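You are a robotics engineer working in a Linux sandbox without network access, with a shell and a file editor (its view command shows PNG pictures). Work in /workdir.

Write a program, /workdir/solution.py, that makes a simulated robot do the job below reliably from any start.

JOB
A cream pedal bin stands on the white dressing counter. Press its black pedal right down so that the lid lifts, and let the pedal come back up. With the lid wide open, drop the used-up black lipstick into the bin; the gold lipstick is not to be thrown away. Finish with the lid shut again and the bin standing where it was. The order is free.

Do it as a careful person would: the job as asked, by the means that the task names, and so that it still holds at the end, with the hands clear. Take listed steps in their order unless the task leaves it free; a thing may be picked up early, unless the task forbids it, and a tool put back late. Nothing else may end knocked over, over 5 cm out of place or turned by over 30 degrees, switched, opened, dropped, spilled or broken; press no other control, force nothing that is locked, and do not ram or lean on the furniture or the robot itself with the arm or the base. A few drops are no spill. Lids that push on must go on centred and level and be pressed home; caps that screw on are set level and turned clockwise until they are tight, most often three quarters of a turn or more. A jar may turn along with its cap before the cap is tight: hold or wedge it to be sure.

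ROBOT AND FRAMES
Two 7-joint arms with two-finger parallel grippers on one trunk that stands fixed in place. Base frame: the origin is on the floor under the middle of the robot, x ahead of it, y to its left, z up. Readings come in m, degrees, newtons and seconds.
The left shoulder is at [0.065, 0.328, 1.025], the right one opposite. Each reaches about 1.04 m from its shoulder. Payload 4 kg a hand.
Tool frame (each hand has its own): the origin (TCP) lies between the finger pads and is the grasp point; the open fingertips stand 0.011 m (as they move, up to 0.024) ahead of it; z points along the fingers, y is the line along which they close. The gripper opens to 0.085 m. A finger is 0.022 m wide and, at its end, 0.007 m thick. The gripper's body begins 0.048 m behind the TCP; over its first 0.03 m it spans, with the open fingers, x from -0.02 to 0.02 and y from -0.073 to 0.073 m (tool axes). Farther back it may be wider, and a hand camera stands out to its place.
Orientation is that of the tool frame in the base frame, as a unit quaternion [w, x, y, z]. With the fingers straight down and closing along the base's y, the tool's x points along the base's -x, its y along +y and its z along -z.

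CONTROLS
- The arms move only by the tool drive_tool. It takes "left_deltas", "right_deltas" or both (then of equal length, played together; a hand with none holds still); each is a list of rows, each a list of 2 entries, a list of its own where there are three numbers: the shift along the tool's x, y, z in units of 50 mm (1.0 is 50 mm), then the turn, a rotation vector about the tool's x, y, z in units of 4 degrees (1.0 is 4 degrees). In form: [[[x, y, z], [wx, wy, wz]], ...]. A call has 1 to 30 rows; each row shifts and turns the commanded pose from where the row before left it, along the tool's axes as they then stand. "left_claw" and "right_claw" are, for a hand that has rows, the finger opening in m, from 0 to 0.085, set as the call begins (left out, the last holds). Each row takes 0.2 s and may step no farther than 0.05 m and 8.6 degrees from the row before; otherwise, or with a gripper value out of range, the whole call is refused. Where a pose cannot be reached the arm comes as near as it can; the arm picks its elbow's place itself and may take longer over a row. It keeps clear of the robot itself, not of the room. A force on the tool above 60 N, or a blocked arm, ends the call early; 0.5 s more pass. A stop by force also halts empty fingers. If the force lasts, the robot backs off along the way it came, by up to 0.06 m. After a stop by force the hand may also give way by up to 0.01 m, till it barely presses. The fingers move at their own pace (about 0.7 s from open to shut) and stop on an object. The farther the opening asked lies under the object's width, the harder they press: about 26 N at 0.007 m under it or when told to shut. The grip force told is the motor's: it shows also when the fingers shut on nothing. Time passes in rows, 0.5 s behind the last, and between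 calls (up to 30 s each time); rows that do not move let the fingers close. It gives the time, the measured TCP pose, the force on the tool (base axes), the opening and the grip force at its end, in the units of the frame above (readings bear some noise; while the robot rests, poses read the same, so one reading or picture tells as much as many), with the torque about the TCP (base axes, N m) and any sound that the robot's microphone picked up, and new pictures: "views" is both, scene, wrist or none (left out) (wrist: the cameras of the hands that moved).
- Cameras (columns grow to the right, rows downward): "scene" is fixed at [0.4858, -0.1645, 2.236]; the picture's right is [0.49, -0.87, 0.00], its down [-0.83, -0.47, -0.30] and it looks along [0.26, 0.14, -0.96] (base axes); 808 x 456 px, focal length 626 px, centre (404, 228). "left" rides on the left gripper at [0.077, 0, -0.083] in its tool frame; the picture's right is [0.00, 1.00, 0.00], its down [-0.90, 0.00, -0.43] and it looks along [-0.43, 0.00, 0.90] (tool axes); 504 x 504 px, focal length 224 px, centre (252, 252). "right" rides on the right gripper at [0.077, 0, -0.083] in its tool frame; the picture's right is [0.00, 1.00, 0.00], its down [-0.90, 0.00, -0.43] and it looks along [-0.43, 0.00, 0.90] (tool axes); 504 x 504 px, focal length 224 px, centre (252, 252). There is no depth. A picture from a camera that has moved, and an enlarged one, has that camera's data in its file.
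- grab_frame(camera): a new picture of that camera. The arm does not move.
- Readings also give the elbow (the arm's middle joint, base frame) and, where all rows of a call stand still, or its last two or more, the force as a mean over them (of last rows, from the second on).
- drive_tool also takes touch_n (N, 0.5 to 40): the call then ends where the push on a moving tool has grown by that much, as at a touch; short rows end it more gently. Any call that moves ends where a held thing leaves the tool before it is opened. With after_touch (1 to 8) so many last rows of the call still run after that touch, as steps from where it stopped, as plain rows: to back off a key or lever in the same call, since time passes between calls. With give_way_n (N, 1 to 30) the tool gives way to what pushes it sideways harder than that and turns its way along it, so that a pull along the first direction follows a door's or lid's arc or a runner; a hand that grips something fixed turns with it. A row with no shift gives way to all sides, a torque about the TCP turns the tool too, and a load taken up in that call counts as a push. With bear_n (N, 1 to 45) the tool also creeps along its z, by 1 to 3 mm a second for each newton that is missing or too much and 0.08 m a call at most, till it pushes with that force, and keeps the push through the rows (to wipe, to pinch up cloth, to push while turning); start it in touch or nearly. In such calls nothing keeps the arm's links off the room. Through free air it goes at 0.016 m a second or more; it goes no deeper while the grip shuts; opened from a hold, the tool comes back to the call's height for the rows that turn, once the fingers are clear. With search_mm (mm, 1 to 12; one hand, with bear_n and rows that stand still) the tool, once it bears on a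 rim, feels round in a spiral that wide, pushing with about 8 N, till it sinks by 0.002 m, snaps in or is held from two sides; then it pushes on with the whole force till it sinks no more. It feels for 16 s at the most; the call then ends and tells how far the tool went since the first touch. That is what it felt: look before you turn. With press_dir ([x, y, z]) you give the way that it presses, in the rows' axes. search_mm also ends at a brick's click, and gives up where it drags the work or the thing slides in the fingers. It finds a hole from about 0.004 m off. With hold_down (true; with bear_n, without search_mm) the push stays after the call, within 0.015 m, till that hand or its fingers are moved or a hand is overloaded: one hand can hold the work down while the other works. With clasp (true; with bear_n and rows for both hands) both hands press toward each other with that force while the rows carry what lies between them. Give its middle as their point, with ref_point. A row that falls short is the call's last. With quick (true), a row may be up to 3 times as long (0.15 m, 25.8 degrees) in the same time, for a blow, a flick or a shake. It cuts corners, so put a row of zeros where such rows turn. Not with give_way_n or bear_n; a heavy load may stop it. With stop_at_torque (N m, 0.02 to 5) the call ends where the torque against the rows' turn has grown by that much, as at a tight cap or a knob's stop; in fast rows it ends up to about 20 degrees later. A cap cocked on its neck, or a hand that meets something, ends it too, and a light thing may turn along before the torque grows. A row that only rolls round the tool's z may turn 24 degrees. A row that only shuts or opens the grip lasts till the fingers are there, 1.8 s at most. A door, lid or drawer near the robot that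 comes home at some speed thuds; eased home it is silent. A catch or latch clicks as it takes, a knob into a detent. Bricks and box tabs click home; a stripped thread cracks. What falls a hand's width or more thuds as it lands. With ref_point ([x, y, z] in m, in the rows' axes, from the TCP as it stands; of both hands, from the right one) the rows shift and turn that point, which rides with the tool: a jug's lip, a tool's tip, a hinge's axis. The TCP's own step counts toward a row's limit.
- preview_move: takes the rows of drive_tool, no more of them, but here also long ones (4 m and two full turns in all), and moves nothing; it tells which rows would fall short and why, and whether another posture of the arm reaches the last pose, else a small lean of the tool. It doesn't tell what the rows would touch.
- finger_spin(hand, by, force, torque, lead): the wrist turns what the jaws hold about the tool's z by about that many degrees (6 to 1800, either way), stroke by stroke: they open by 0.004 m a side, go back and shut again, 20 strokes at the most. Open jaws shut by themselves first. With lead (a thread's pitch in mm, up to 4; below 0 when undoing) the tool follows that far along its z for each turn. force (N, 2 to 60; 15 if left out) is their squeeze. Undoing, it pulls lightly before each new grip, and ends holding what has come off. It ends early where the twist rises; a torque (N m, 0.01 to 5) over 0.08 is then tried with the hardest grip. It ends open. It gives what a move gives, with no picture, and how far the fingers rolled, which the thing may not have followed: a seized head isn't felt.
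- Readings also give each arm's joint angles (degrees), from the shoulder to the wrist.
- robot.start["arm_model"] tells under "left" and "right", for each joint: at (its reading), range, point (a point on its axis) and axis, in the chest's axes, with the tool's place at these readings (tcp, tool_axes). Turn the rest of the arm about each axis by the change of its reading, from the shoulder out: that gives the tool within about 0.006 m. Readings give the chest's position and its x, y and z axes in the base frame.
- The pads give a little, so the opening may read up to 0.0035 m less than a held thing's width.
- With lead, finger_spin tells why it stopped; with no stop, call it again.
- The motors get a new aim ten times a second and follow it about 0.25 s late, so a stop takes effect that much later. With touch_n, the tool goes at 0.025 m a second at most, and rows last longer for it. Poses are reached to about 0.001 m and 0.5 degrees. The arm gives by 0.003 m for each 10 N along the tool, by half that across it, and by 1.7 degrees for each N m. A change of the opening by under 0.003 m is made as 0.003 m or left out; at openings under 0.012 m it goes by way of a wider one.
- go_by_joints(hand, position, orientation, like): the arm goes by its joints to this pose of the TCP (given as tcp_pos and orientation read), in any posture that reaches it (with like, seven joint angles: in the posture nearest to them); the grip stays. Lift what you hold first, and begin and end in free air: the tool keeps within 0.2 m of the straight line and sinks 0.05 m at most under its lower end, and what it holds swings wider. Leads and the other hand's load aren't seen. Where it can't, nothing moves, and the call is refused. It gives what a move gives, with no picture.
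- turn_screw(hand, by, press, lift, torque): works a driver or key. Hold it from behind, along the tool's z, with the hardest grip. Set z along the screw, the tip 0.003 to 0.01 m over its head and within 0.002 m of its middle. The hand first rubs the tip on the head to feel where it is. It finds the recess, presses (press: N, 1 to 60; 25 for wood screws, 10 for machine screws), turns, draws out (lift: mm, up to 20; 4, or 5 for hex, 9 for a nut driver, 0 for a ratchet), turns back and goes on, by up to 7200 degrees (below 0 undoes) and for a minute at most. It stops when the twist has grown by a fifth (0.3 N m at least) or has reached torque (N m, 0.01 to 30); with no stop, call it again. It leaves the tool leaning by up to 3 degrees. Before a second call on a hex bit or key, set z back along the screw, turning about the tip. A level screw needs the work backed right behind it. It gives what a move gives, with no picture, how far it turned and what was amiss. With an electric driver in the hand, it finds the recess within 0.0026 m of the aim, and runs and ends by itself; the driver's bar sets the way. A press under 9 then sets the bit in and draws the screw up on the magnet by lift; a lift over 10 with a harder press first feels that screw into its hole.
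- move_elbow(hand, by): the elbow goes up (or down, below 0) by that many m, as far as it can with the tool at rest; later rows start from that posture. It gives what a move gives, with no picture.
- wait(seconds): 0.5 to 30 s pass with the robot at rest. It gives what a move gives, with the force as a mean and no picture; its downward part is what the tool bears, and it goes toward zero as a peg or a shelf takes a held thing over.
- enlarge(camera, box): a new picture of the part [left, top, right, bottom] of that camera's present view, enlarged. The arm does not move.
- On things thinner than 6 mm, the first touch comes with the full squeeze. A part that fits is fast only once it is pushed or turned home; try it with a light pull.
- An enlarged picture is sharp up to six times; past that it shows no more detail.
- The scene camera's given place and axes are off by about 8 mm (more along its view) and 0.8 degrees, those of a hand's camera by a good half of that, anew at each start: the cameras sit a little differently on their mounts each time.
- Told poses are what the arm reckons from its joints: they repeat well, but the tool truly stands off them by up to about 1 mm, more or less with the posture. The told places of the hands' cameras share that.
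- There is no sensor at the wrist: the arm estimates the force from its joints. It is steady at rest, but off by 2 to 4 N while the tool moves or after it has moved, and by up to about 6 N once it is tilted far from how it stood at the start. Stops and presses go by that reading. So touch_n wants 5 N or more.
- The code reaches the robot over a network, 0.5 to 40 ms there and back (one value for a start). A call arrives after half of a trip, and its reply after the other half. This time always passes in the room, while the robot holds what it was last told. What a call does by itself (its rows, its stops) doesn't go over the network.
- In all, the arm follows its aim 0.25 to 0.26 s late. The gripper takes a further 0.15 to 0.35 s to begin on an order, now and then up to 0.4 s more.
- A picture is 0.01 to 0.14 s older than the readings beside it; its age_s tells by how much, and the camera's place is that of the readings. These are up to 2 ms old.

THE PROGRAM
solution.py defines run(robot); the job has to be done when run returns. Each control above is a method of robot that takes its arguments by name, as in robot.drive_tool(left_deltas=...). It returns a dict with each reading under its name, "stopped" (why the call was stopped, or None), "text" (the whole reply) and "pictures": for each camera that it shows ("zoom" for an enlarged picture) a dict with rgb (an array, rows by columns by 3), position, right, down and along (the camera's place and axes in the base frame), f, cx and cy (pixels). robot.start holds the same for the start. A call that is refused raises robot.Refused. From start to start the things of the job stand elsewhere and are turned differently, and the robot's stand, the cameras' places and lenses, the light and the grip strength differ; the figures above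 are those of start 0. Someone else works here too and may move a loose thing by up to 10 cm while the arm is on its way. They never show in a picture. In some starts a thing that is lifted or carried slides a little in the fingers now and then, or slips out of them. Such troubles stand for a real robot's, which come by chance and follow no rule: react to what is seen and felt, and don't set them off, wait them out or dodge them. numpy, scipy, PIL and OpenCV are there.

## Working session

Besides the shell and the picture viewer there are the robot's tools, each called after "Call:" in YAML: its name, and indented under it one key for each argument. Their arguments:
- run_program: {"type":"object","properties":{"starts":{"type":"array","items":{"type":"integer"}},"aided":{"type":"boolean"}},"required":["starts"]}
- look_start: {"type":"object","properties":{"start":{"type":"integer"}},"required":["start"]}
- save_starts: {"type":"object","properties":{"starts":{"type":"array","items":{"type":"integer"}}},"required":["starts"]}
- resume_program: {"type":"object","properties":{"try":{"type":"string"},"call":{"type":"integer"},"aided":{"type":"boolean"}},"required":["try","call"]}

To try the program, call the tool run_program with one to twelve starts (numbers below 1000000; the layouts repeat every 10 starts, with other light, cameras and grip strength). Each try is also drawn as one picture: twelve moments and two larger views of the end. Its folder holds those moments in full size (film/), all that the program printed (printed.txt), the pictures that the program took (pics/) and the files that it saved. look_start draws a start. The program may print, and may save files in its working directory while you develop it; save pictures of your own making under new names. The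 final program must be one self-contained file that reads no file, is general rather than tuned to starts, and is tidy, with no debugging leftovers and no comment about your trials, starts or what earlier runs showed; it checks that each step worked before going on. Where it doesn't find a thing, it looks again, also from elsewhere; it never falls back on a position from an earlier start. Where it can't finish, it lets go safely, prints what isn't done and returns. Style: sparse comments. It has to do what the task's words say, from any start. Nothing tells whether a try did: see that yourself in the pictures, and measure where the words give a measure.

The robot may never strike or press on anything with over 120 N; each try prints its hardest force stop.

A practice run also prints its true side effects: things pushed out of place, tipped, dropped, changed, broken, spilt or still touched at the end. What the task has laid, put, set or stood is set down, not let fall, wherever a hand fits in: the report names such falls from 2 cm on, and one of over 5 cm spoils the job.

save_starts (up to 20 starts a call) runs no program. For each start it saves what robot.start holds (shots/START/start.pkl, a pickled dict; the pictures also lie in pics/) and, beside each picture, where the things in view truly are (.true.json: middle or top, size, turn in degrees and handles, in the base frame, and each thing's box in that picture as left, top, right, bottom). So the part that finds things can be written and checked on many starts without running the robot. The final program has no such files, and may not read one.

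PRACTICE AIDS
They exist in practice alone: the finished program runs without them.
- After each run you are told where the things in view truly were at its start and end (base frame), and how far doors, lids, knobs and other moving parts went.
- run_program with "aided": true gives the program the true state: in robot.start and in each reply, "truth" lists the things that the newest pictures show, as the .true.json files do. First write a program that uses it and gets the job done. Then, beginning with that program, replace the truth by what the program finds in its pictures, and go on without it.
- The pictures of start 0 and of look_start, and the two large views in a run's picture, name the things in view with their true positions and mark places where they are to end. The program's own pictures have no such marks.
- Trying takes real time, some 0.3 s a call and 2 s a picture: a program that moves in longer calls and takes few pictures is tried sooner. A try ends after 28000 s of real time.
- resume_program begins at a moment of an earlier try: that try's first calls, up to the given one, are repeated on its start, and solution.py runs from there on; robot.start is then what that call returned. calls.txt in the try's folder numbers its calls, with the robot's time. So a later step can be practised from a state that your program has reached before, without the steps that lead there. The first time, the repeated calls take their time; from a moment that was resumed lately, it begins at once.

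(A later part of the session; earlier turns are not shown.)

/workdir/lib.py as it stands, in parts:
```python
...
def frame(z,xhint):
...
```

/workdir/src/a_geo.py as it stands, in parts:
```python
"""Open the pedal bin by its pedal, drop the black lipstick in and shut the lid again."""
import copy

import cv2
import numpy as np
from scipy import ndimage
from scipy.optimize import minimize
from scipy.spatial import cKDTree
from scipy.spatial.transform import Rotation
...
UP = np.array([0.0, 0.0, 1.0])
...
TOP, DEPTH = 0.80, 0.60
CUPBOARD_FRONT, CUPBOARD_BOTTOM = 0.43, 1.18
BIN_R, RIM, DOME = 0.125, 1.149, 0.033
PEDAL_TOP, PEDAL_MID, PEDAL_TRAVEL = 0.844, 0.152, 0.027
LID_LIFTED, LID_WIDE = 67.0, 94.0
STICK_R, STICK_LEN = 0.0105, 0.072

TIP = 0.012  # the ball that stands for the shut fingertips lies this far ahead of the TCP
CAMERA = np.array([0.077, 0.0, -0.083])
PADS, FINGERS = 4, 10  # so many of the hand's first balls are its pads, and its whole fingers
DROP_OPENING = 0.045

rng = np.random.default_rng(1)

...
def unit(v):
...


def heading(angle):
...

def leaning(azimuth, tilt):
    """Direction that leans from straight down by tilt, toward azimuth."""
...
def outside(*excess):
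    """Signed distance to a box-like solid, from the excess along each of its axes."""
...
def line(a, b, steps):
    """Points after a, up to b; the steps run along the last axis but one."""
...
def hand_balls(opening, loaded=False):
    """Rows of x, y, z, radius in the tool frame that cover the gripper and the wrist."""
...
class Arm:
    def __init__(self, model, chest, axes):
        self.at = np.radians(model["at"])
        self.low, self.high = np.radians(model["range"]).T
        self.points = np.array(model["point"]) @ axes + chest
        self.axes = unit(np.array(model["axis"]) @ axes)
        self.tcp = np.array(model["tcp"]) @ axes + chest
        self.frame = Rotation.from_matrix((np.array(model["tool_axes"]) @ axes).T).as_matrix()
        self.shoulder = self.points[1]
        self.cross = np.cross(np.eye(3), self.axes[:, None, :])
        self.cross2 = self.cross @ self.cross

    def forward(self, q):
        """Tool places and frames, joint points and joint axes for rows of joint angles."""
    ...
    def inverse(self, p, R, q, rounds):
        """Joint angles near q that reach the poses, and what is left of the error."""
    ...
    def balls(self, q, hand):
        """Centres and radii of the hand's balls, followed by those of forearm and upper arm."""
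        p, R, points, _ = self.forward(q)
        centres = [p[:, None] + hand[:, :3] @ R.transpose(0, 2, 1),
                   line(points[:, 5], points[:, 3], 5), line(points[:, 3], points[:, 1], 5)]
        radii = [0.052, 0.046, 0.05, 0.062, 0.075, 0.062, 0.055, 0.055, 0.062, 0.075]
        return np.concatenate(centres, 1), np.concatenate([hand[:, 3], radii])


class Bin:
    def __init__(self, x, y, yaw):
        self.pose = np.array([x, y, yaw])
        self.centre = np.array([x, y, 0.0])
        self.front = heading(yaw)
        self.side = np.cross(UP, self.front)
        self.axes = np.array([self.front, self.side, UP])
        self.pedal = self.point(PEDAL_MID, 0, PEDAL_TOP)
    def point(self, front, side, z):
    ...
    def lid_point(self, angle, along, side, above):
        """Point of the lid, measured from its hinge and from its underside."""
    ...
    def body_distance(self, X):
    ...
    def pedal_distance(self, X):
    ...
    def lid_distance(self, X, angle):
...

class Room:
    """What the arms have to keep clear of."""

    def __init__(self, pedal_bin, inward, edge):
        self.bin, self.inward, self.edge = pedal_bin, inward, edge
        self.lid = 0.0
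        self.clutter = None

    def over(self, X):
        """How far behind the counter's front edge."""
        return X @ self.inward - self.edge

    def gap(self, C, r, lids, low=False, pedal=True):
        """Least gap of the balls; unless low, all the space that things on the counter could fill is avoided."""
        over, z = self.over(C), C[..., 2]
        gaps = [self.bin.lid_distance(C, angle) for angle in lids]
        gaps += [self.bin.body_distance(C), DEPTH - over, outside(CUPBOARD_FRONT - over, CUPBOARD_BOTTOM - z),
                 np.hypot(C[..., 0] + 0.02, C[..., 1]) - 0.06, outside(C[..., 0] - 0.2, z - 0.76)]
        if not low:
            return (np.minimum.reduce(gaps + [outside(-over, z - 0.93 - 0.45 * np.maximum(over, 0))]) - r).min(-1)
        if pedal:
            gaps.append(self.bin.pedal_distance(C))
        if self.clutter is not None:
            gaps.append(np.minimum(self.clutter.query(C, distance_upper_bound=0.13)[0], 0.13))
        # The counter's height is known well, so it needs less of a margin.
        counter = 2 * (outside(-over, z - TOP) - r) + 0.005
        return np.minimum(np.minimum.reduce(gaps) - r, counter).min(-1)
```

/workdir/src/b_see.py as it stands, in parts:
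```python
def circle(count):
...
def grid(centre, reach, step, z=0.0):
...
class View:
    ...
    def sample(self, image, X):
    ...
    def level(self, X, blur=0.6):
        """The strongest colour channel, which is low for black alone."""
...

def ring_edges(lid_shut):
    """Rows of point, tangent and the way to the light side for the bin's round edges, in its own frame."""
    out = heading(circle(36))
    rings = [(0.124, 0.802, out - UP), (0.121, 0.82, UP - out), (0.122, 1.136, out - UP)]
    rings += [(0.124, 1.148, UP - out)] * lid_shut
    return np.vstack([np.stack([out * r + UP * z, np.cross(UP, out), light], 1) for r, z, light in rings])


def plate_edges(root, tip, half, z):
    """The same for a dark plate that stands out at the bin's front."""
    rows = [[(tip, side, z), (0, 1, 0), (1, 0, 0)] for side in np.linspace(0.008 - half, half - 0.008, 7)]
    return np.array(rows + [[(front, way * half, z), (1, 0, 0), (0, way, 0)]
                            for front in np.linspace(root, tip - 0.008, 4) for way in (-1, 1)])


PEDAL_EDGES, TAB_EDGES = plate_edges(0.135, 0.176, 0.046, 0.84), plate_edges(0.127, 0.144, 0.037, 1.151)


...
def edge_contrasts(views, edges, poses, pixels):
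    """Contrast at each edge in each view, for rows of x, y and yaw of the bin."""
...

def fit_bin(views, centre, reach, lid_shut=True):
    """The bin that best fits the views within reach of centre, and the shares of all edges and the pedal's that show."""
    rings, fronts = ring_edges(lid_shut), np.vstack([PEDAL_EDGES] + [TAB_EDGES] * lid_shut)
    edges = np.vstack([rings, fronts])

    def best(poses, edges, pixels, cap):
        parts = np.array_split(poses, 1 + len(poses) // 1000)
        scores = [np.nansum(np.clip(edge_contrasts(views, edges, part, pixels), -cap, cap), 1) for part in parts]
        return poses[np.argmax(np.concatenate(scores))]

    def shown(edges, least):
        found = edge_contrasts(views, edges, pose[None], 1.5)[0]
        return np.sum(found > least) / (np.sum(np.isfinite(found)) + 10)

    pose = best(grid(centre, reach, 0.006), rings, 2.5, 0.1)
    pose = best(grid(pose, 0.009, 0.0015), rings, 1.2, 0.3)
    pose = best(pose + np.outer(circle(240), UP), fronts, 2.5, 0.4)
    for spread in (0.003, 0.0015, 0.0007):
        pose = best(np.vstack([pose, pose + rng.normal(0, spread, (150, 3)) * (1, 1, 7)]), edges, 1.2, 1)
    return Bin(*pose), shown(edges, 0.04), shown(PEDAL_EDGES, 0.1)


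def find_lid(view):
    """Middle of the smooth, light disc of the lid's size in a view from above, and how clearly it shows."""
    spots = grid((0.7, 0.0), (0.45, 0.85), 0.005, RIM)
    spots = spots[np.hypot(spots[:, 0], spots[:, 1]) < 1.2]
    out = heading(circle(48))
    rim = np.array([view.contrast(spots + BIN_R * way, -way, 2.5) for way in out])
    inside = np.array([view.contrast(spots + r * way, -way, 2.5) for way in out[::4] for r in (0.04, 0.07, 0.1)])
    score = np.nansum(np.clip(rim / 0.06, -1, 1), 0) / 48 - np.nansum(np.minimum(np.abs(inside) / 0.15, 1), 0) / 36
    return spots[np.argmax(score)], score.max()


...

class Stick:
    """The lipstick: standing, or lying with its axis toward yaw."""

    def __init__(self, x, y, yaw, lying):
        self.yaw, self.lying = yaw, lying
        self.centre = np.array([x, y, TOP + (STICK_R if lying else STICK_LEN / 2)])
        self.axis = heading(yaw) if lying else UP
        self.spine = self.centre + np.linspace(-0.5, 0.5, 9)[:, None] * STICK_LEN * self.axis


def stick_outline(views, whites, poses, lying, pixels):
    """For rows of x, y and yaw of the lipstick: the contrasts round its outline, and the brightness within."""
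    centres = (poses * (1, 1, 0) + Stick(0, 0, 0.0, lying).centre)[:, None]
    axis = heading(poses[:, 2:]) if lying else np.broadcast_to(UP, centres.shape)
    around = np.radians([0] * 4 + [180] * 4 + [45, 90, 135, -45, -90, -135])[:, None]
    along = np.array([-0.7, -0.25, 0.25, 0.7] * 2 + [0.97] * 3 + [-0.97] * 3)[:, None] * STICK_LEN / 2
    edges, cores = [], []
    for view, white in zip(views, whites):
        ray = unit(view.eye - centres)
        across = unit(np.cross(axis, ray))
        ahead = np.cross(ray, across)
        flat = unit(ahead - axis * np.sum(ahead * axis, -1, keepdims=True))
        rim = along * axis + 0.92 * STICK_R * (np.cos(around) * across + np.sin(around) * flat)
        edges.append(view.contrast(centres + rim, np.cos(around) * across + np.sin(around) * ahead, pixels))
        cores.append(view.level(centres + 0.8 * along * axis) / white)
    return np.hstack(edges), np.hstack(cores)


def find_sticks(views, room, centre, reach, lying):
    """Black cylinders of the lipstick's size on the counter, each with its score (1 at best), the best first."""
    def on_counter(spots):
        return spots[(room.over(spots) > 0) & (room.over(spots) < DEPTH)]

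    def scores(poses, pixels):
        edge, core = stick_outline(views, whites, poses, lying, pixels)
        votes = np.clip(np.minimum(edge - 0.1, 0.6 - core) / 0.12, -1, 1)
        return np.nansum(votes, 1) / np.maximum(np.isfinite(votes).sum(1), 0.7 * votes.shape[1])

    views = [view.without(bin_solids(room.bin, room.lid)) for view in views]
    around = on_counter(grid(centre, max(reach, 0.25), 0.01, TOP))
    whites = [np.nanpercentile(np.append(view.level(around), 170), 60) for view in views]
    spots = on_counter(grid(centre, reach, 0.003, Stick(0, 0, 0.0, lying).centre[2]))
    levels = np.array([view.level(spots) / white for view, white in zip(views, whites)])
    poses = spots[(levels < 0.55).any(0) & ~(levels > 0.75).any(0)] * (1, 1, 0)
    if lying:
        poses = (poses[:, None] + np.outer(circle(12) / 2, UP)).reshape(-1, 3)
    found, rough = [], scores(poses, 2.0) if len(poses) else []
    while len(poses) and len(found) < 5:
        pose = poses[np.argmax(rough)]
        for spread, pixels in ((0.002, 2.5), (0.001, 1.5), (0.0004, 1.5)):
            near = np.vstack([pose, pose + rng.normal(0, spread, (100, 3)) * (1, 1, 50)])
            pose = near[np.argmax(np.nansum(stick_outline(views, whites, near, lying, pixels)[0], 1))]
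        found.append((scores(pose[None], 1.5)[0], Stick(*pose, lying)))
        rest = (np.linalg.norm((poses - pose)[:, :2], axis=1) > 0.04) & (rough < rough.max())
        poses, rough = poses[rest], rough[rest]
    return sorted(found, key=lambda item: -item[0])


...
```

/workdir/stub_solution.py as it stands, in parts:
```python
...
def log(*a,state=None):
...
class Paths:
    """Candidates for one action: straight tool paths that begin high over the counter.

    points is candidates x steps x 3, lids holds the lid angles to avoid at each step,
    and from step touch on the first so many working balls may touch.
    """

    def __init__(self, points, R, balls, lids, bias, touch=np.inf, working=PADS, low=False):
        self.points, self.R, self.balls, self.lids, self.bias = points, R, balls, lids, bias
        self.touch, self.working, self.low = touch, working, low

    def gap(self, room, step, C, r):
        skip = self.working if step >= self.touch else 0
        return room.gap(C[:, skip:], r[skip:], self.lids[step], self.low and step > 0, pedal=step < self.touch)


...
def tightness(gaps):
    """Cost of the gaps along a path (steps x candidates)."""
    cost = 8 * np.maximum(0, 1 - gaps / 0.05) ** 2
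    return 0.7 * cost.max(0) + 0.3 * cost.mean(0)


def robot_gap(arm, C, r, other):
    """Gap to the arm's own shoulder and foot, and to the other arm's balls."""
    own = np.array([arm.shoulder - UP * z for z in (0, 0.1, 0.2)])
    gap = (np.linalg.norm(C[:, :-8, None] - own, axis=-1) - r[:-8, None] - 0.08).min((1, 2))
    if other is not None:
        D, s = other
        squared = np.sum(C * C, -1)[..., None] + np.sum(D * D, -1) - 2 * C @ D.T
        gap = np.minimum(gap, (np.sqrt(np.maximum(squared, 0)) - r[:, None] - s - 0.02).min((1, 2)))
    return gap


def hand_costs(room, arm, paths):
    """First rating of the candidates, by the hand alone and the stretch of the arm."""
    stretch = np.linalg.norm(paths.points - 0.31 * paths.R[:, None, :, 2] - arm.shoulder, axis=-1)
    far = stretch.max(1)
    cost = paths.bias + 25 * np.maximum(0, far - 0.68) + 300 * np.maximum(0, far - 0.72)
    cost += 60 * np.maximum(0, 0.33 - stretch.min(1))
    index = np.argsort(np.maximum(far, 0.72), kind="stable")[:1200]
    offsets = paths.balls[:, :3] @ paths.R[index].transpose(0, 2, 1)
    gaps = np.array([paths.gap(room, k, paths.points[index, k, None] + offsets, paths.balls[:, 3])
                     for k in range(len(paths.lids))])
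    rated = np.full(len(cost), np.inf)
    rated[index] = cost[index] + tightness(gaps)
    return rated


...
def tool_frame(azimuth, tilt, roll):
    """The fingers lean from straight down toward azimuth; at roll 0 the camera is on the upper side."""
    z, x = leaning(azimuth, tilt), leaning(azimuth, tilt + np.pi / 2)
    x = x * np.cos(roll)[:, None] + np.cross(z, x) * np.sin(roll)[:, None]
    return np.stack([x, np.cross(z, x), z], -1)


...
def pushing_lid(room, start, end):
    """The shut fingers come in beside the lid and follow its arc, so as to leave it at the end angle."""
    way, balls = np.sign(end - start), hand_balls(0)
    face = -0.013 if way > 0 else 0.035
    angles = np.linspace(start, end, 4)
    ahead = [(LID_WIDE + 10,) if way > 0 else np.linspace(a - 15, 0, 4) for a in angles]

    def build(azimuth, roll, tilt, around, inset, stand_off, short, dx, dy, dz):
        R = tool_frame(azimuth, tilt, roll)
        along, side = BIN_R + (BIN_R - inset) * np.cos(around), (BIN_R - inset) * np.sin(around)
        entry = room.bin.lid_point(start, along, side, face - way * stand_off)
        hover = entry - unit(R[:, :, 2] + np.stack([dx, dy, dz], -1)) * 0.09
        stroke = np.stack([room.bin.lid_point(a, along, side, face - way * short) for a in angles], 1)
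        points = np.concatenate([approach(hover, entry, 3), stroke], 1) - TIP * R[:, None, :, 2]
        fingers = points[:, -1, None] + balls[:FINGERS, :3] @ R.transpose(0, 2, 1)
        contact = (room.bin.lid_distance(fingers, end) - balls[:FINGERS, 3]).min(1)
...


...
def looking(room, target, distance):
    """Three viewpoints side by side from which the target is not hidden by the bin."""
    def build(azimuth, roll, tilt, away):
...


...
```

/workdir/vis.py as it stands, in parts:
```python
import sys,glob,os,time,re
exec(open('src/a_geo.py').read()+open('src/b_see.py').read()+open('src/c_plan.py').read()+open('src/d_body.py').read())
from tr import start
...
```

```bash
cd /workdir && cp -r src src_old && python - <<'E'
import re
a=open('src/a_geo.py').read()
a=a.replace('''        self.cross2 = self.cross @ self.cross
''','''        self.cross2 = self.cross @ self.cross
        self.shunned = []
''')
a=a.replace('''        return np.concatenate(centres, 1), np.concatenate([hand[:, 3], radii])
''','''        return np.concatenate(centres, 1), np.concatenate([hand[:, 3], radii])

    def awkwardness(self, q):
        """Cost of postures with the elbow swung far down, which the arm won't take, or like one that has failed."""
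        points = self.forward(q)[2] - self.shoulder
        axis = unit(points[:, 5])
        cosine = np.sum(unit(np.cross(axis, points[:, 3])) * unit(np.cross(axis, UP)), 1)
        cost = 6 * np.maximum(0, np.arccos(np.clip(cosine, -1, 1)) - 0.95)
        return cost + sum(10 * np.maximum(0, 1 - np.linalg.norm(q - bad, axis=1)) for bad in self.shunned)
''')
a=a[:a.index('class Room:')]+'''class Stick:
    """The lipstick: standing, or lying with its axis toward yaw."""

    def __init__(self, x, y, yaw, lying):
        self.yaw, self.lying = yaw, lying
        self.centre = np.array([x, y, TOP + (STICK_R if lying else STICK_LEN / 2)])
        self.axis = heading(yaw) if lying else UP

    def distance(self, X):
        along = (X - self.centre) @ self.axis
        radius = np.linalg.norm(X - self.centre - along[..., None] * self.axis, axis=-1)
        return outside(radius - STICK_R, np.abs(along) - STICK_LEN / 2)


class Room:
    """What the arms have to keep clear of."""

    def __init__(self, pedal_bin, inward, edge):
        self.bin, self.inward, self.edge = pedal_bin, inward, edge
        self.lids = SHUT
        self.stick = None
        self.set_clutter(np.zeros((0, 3)))

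    def set_clutter(self, points):
        self.points = np.unique(np.round(points / 0.006), axis=0) * 0.006
        filled = np.vstack([self.points - UP * down for down in np.arange(0, 0.3, 0.018)])
        self.clutter = cKDTree(filled[filled[:, 2] > TOP])

    def over(self, X):
        """How far behind the counter's front edge."""
        return X @ self.inward - self.edge

    def gap(self, C, r, lids, low=False, aim=None):
        """Least gap of the balls; unless low, all the space that things on the counter could fill is avoided."""
        over, z = self.over(C), C[..., 2]
        gaps = [self.bin.lid_distance(C, angle) for angle in lids]
        gaps += [self.bin.body_distance(C), DEPTH - over, outside(CUPBOARD_FRONT - over, CUPBOARD_BOTTOM - z),
                 np.hypot(C[..., 0] + 0.02, C[..., 1]) - 0.06, outside(C[..., 0] - 0.2, z - 0.76)]
        if not low:
            return (np.minimum.reduce(gaps + [outside(-over, z - 0.93 - 0.45 * np.maximum(over, 0))]) - r).min(-1)
        if aim != "pedal":
            gaps.append(self.bin.pedal_distance(C))
        if aim != "stick" and self.stick:
            gaps.append(self.stick.distance(C))
        near, clutter = z < 1.15, np.full(z.shape, np.inf)
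        clutter[near] = self.clutter.query(C[near], distance_upper_bound=0.11)[0]
        # The counter's height is known well, so it needs less of a margin.
        counter = 2 * (outside(-over, z - TOP) - r) + 0.005
        return np.minimum(np.minimum.reduce(gaps + [clutter]) - r, counter).min(-1)
'''
a=a.replace('''LID_LIFTED, LID_WIDE = 67.0, 94.0
''','''LID_LIFTED, LID_WIDE = 67.0, 94.0
SHUT, WIDE, ANYWHERE = (0.0,), (LID_WIDE,), (0.0, 22.0, 45.0, LID_LIFTED, LID_WIDE)
''')
open('src/a_geo.py','w').write(a)

b=open('src/b_see.py').read()
i,j=b.index('class Stick:'),b.index('def stick_outline')
b=b[:i]+b[j:]
b=b.replace('room.lid)','room.lids[-1])')
i,j=b.index('def fit_bin'),b.index('def find_lid')
b=b[:i]+'''def share_shown(views, pedal_bin, edges):
    found = edge_contrasts(views, edges, pedal_bin.pose[None], 1.5)[0]
    return np.sum(found > 0.04) / (np.sum(np.isfinite(found)) + 10)


def fit_bin(views, centre, reach):
    """The shut bin that best fits the views within reach of centre."""
    def best(poses, edges, pixels, cap):
        parts = np.array_split(poses, 1 + len(poses) // 1000)
        scores = [np.nansum(np.clip(edge_contrasts(views, edges, part, pixels), -cap, cap), 1) for part in parts]
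        return poses[np.argmax(np.concatenate(scores))]

    pose = best(grid(centre, reach, 0.006), RING_EDGES, 2.5, 0.1)
    pose = best(grid(pose, 0.009, 0.0015), RING_EDGES, 1.2, 0.3)
    pose = best(pose + np.outer(circle(240), UP), FRONT_EDGES, 2.5, 0.4)
    for spread in (0.003, 0.0015, 0.0007):
        pose = best(np.vstack([pose, pose + rng.normal(0, spread, (150, 3)) * (1, 1, 7)]), BIN_EDGES, 1.2, 1)
    return Bin(*pose)


def dark_mouth(view, pedal_bin):
    """Share of the bin's mouth that shows black, or None where too little of it is seen."""
    spots = grid(pedal_bin.centre, 0.1, 0.01, RIM)
    levels = view.level(spots[np.linalg.norm((spots - pedal_bin.centre)[:, :2], axis=1) < 0.1])
    seen = levels[np.isfinite(levels)]
    return np.mean(seen < 0.5 * np.percentile(view.rgb.max(2), 80)) if len(seen) > 0.3 * len(levels) else None


'''+b[j:]
i,j=b.index('def ring_edges'),b.index('def plate_edges')
b=b[:i]+'''def ring_edges(radius, z, way):
    """Rows of point, tangent and the way to the light side for a round edge of the bin, in its own frame."""
    out = heading(circle(36))
    return np.stack([out * radius + UP * z, np.cross(UP, out), way * (out - UP)], 1)


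'''+b[j:]
b=b.replace('''PEDAL_EDGES, TAB_EDGES = plate_edges(0.135, 0.176, 0.046, 0.84), plate_edges(0.127, 0.144, 0.037, 1.151)
''','''RING_EDGES = np.vstack([ring_edges(0.124, 0.802, 1), ring_edges(0.121, 0.82, -1),
                        ring_edges(0.122, 1.136, 1), ring_edges(0.124, 1.148, -1)])
PEDAL_EDGES = plate_edges(0.135, 0.176, 0.046, 0.84)
FRONT_EDGES = np.vstack([PEDAL_EDGES, plate_edges(0.127, 0.144, 0.037, 1.151)])
BIN_EDGES = np.vstack([RING_EDGES, FRONT_EDGES])
''')
b=b.replace('''        found.append((scores(pose[None], 1.5)[0], Stick(*pose, lying)))
''','''        stick = Stick(*pose, lying)
        spine = stick.centre + np.linspace(-0.025, 0.025, 6)[:, None] * stick.axis
        red, _, blue = np.nansum([view.sample(view.rgb + view.blank[..., None], spine) for view in views], (0, 1))
        found.append((scores(pose[None], 1.5)[0] if blue > 0.5 * red else 0.0, stick))
        log('   cand',lying,pose.round(3),'%.2f b/r %.2f'%(found[-1][0],blue/max(red,1))) if found[-1][0]>0.35 or blue<=0.5*red else 0 #DEV
''')
open('src/b_see.py','w').write(b)
E
cat > src/c_plan.py <<'E'


class Paths:
    """Candidates for one action: straight tool paths that begin high over the counter.

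    points is candidates x steps x 3, and lids holds the lid angles to avoid at each step.
    From step touch on, the first so many working balls may touch, and the hand may come up to its aim.
    """

    def __init__(self, points, R, balls, lids, bias, touch=np.inf, working=0, aim=None):
        self.points, self.R, self.balls, self.lids, self.bias = points, R, balls, lids, bias
        self.touch, self.working, self.aim = touch, working, aim

    def gap(self, room, step, C, r):
        skip, aim = (self.working, self.aim) if step >= self.touch else (0, None)
        return room.gap(C[:, skip:], r[skip:], self.lids[step], bool(self.aim) and step > 0, aim)


Plan = namedtuple("Plan", "hand paths points R q cost")


def tightness(gaps):
    """Cost of the gaps along a path (steps x candidates)."""
    cost = 8 * np.maximum(0, 1 - gaps / 0.05) ** 2
    return 0.7 * cost.max(0) + 0.3 * cost.mean(0)


def robot_gap(arm, C, r, other):
    """Gap to the arm's own shoulder and foot, and to the other arm's balls."""
    own = np.array([arm.shoulder - UP * z for z in (0, 0.1, 0.2)])
    gap = (np.linalg.norm(C[:, :-8, None] - own, axis=-1) - r[:-8, None] - 0.08).min((1, 2))
    if other is not None:
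        D, s = other
        squared = np.sum(C * C, -1)[..., None] + np.sum(D * D, -1) - 2 * C @ D.T
        gap = np.minimum(gap, (np.sqrt(np.maximum(squared, 0)) - r[:, None] - s - 0.02).min((1, 2)))
    return gap


def hand_costs(room, arm, paths):
    """First rating of the candidates, by the hand alone and the stretch of the arm."""
    stretch = np.linalg.norm(paths.points - 0.31 * paths.R[:, None, :, 2] - arm.shoulder, axis=-1)
    far = stretch.max(1)
    cost = paths.bias + 25 * np.maximum(0, far - 0.68) + 300 * np.maximum(0, far - 0.72)
    cost += 60 * np.maximum(0, 0.33 - stretch.min(1))
    index = np.argsort(np.maximum(far, 0.72), kind="stable")[:1500]
    offsets = paths.balls[:, :3] @ paths.R[index].transpose(0, 2, 1)
    gaps = np.array([paths.gap(room, k, paths.points[index, k, None] + offsets, paths.balls[:, 3])
                     for k in range(len(paths.lids))])
    rated = np.full(len(cost), np.inf)
    rated[index] = cost[index] + tightness(gaps)
    return rated


def arm_costs(room, arm, paths, q, other):
    """Follows each candidate with the whole arm from the posture nearest to q; those that fail cost over 100."""
    track, gaps, miss = [], [], 0
    for k in range(len(paths.lids)):
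        q, error = arm.inverse(paths.points[:, k], paths.R, q, 4 if k else 18)
        C, r = arm.balls(q, paths.balls)
        gaps.append(np.minimum(paths.gap(room, k, C, r), robot_gap(arm, C, r, other)))
        track.append(q)
        miss = np.maximum(miss, error)
    track, gaps = np.stack(track, 1), np.array(gaps)
    slack = np.minimum(track - arm.low, arm.high - track)
    jerk = np.abs(np.diff(track, axis=1)).max((1, 2), initial=0)
    cost = (paths.bias + tightness(gaps) + 12 * np.maximum(0, 0.3 - slack.min((1, 2)))
            + 4 * np.maximum(0, 0.65 - slack[..., 3].min(1)) + 10 * np.maximum(0, jerk - 0.3))
    workable = (miss < 0.002) & (gaps.min(0) > 0.006) & (gaps[0] > 0.015)
    arm.last_gaps = gaps.min(0) #DEV
    return cost + 100 * ~workable + 500 * miss, track


def best_plan(room, hand, arm, now, action, other):
    """Searches an action's parameters and the arm's posture; gives None where nothing works.

    The action is a function of azimuth, roll and further parameters, with the ranges of those.
    """
    build, ranges = action
    low, high = np.array([(0, 2 * np.pi)] * 2 + ranges, float).T

    def vary(u, spread):
        u = u + rng.normal(0, spread, u.shape) * (high - low) * np.r_[0.5, 1, np.full(len(ranges), 2)]
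        u[:, 2:] = np.clip(u[:, 2:], low[2:], high[2:])
        return u

    u = rng.uniform(low, high, (12000, len(low)))
    for spread in (0.08, 0.05, None):
        u = u[np.argsort(hand_costs(room, arm, build(*u.T)) + rng.uniform(0, 1.5, len(u)))[:120]]
        if spread:
            u = np.vstack([u, vary(np.repeat(u, 8, 0), spread)])
    u = np.repeat(u, 7, 0)
    q = now + rng.normal(size=(len(u), 7)) * rng.uniform(0.1, 1.5, (len(u), 1))
    for spread in (0.06, 0.04, 0.02, None):
        cost, track = arm_costs(room, arm, build(*u.T), np.clip(q, arm.low + 0.3, arm.high - 0.3), other)
        cost += 0.35 * np.linalg.norm(track[:, 0] - now, axis=1) + arm.awkwardness(track[:, 0])
        best = np.argsort(cost)[:40]
        u, track, cost = u[best], track[best], cost[best]
        if spread:
            u = np.vstack([u, vary(np.repeat(u, 7, 0), spread)])
            q = np.vstack([track[:, 0], np.repeat(track[:, 0], 7, 0) + rng.normal(0, 0.2, (280, 7))])
    paths = build(*u[:1].T)
    log('   plan',build.__qualname__.split('.')[0],hand,'cost %.1f bias %.1f awk %.1f gap %.3f tilt %.0f'%(cost[0],paths.bias[0],arm.awkwardness(track[:1,0])[0],arm.last_gaps[best[0]],np.degrees(np.arccos(-paths.R[0,2,2])))) #DEV
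    return Plan(hand, paths, paths.points[0], paths.R[0], track[0], cost[0]) if cost[0] < 100 else None


def joint_path(arm, start, goal, margins):
    """Corners of a short path in joint space that keeps all margins (functions of rows of angles), or None."""
    ends = np.array([start, goal])
    at_ends = [margin(ends) for margin in margins]

    def free(q):
        ease = 0.06 * np.abs(q[:, None] - ends).max(-1) - 0.004
        return np.all([margin(q) > np.minimum(0.04, (least + ease).min(1))
                       for margin, least in zip(margins, at_ends)], 0)

    def clear(a, b):
        return free(line(a, b, 2 + int(np.abs(a - b).max() / 0.04))).all()

    def sweep(a, b):
        return np.linalg.norm((a - b) * [1.5, 1.5, 1.2, 1.2, 0.8, 0.8, 0.3], axis=-1)

    if clear(start, goal) and arm.awkwardness(line(start, goal, 8)).max() < arm.awkwardness(ends).max() + 1:
        return [start, goal]
    for spread in (0.25, 0.45, 0.7, 1.0):
        vias = start + (goal - start) * rng.uniform(0, 1, (600, 1)) + rng.normal(0, spread, (600, 7))
        vias = np.clip(vias, arm.low + 0.25, arm.high - 0.25)
        vias = vias[free(vias)]
        if not len(vias):
            continue
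        awkward = sum(arm.awkwardness(q) for q in (vias, (start + vias) / 2, (vias + goal) / 2))
        firsts, lasts = [], []
        for via in vias[np.argsort(sweep(start, vias) + sweep(vias, goal) + awkward / 2)[:120]]:
            first, last = clear(start, via), clear(via, goal)
            if first and last:
                return [start, via, goal]
            if first or last:
                (firsts if first else lasts).append(via)
        for a in firsts[:12]:
            for b in lasts[:12]:
                if clear(a, b):
                    return [start, a, b, goal]
    return None


def tool_frame(azimuth, tilt, roll):
    """The fingers lean from straight down toward azimuth; at roll 0 the camera is on the upper side."""
    z, x = leaning(azimuth, tilt), leaning(azimuth, tilt + np.pi / 2)
    x = x * np.cos(roll)[:, None] + np.cross(z, x) * np.sin(roll)[:, None]
    return np.stack([x, np.cross(z, x), z], -1)


def path_through(hover, entry, work):
    """Steps from HOVER to ENTRY and on through the four points of the work, to END."""
    return np.concatenate([hover[:, None], line(hover, entry, ENTRY), work], 1)


def pressing(room):
    def build(azimuth, roll, tilt, side, dx, dy, rise):
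        R = tool_frame(azimuth, tilt, roll)
        touch = room.bin.point(PEDAL_MID + 0.005, side, PEDAL_TOP + 0.014) - TIP * R[:, :, 2]
        entry = touch + UP * 0.06
        points = path_through(entry + np.stack([dx, dy, rise], -1), entry, line(entry, touch - UP * PEDAL_TRAVEL, 4))
        lids = [SHUT] * (END - 1) + [ANYWHERE] * 2
        return Paths(points, R, hand_balls(0), lids, 30 * np.abs(side) + 2.5 * tilt ** 2, ENTRY, PADS, "pedal")
    return build, [(0, 1.2), (-0.02, 0.02), (-0.15, 0.15), (-0.15, 0.15), (0.1, 0.3)]


def pushing_lid(room, start, end):
    """The shut fingers come in beside the lid and follow its arc, so as to leave it at the end angle."""
    way, balls = np.sign(end - start), hand_balls(0)
    face = -0.013 if way > 0 else 0.035
    angles = np.linspace(start, end, 4)
    ahead = [(LID_WIDE + 10,) if way > 0 else np.linspace(a - 15, 0, 4) for a in angles]

    def build(azimuth, roll, tilt, around, inset, stand_off, short, dx, dy, dz):
        R = tool_frame(azimuth, tilt, roll)
        along, side = BIN_R + (BIN_R - inset) * np.cos(around), (BIN_R - inset) * np.sin(around)
        entry = room.bin.lid_point(start, along, side, face - way * stand_off)
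        hover = entry - unit(R[:, :, 2] + np.stack([dx, dy, dz], -1)) * 0.09
        stroke = np.stack([room.bin.lid_point(a, along, side, face - way * short) for a in angles], 1)
        points = path_through(hover, entry, stroke) - TIP * R[:, None, :, 2]
        fingers = points[:, END, None] + balls[:FINGERS, :3] @ R.transpose(0, 2, 1)
        contact = (room.bin.lid_distance(fingers, end) - balls[:FINGERS, 3]).min(1)
        bias = (8 * (0.23 - along) + 60 * np.maximum(0, 0.035 - inset) + 40 * short
                + 600 * np.maximum(0, (np.abs(contact) if way > 0 else contact) - 0.002))
        return Paths(points, R, balls, [(start,)] * (ENTRY + 1) + ahead, bias, ENTRY + 1, FINGERS)
    return build, [(0, 2.2), (-1.8, 1.8), (0.018, 0.045), (0.02, 0.06), (0, 0.02)] + [(-0.55, 0.55)] * 3


def grasping(room, opening):
    stick = room.stick

    def build(azimuth, roll, tilt, higher, dx, dy, rise):
        skew = np.abs(np.sin(azimuth - stick.yaw)) * stick.lying
        R = tool_frame(azimuth, tilt, np.pi * np.round(roll / np.pi))
        target = stick.centre * (1, 1, 0) + UP * (TOP + 0.038 + higher[:, None])
        if stick.lying:
            target -= R[:, :, 2] * 0.014
            target[:, 2] = TOP + 0.003 + 0.024 * np.cos(tilt) + 0.011 * np.sin(tilt)
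        entry = target + unit(0.4 * UP - R[:, :, 2]) * 0.1
        hover = entry + np.stack([dx, dy, rise], -1)
        bias = 0.9 * tilt + 40 * higher + 15 * skew ** 2 + 100 * (skew > 0.55) + 50 * (0.07 - opening)
        bias += 20 * np.maximum(0, 0.12 - room.over(hover))  # over the counter, in case it slips
        return Paths(path_through(hover, entry, line(entry, target, 4)), R, hand_balls(opening),
                     [room.lids] * (END + 1), bias, ENTRY, 0, "stick")
    return build, [(0, 1.4), (0, 0.022), (-0.15, 0.15), (-0.15, 0.15), (0.06, 0.3)]


def dropping(room):
    def build(azimuth, roll, tilt, front, side, height):
        target = room.bin.point(front, side, RIM + height)
        hover = target + UP * np.maximum(0.01, 0.1 - height)[:, None]
        R = tool_frame(azimuth, tilt, roll)
        bias = 14 * height + 300 * (front ** 2 + side ** 2) + 100 * (np.hypot(front, side) > 0.075)
        bias += 30 * np.maximum(0, np.abs(R[:, 2, 1]) - 0.2)  # no finger under the lipstick
        points = np.stack([hover, (hover + target) / 2, target], 1)
        return Paths(points, R, hand_balls(DROP_OPENING, True), [WIDE] * 3, bias)
    return build, [(0, 1.7), (-0.06, 0.07), (-0.07, 0.07), (-0.02, 0.25)]


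def looking(room, target):
    """Three viewpoints side by side from which the target is not hidden by the bin."""
    def build(azimuth, roll, tilt, away):
        R = tool_frame(azimuth, tilt, roll)
        eye = target - unit(R[:, :, 2] - 0.1 * R[:, :, 0]) * away[:, None]
        corners = np.array([(-0.02, -0.035, 0), (0.04, 0, 0), (-0.02, 0.035, 0)]) - CAMERA
        rays = line(target, eye, 10)
        sight = np.minimum(room.bin.body_distance(rays), room.bin.lid_distance(rays, room.lids[-1]))
        hidden = np.maximum(0, 0.015 + 0.01 * np.arange(10) - sight).max(1)
        bias = 2.5 * tilt ** 2 + 7 * np.abs(away - 0.45) + 200 * hidden
        return Paths(eye[:, None] + corners @ R.transpose(0, 2, 1), R, hand_balls(0.085), [room.lids] * 3, bias)
    return build, [(0, 1.1), (0.36, 0.7)]


def resting(room, arm):
    def build(azimuth, roll, tilt, x, y, z):
        points = arm.shoulder + np.stack([x, y * np.sign(arm.shoulder[1]), z], -1)
        near = np.linalg.norm((points - room.bin.centre)[:, :2], axis=1)
        bias = 20 * np.maximum(0, 0.5 - near) + 6 * np.maximum(0, room.over(points) + 0.05)
        return Paths(points[:, None], tool_frame(azimuth, tilt, roll), hand_balls(0.085), [room.lids], bias)
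    return build, [(0, 1.2), (0.05, 0.35), (-0.05, 0.3), (0.1, 0.4)]
E
python - <<'E'
a=open('/workdir/src/a_geo.py').read()
a=a.replace('import copy\n','import copy\nfrom collections import namedtuple\n').replace('from scipy import ndimage\nfrom scipy.optimize import minimize\n','')
a=a.replace('DROP_OPENING = 0.045\n','DROP_OPENING = 0.045\nHOVER, ENTRY, END = 0, 5, 9  # steps of a tool path\n')
open('/workdir/src/a_geo.py','w').write(a)
E
```

```text
(no output)
```

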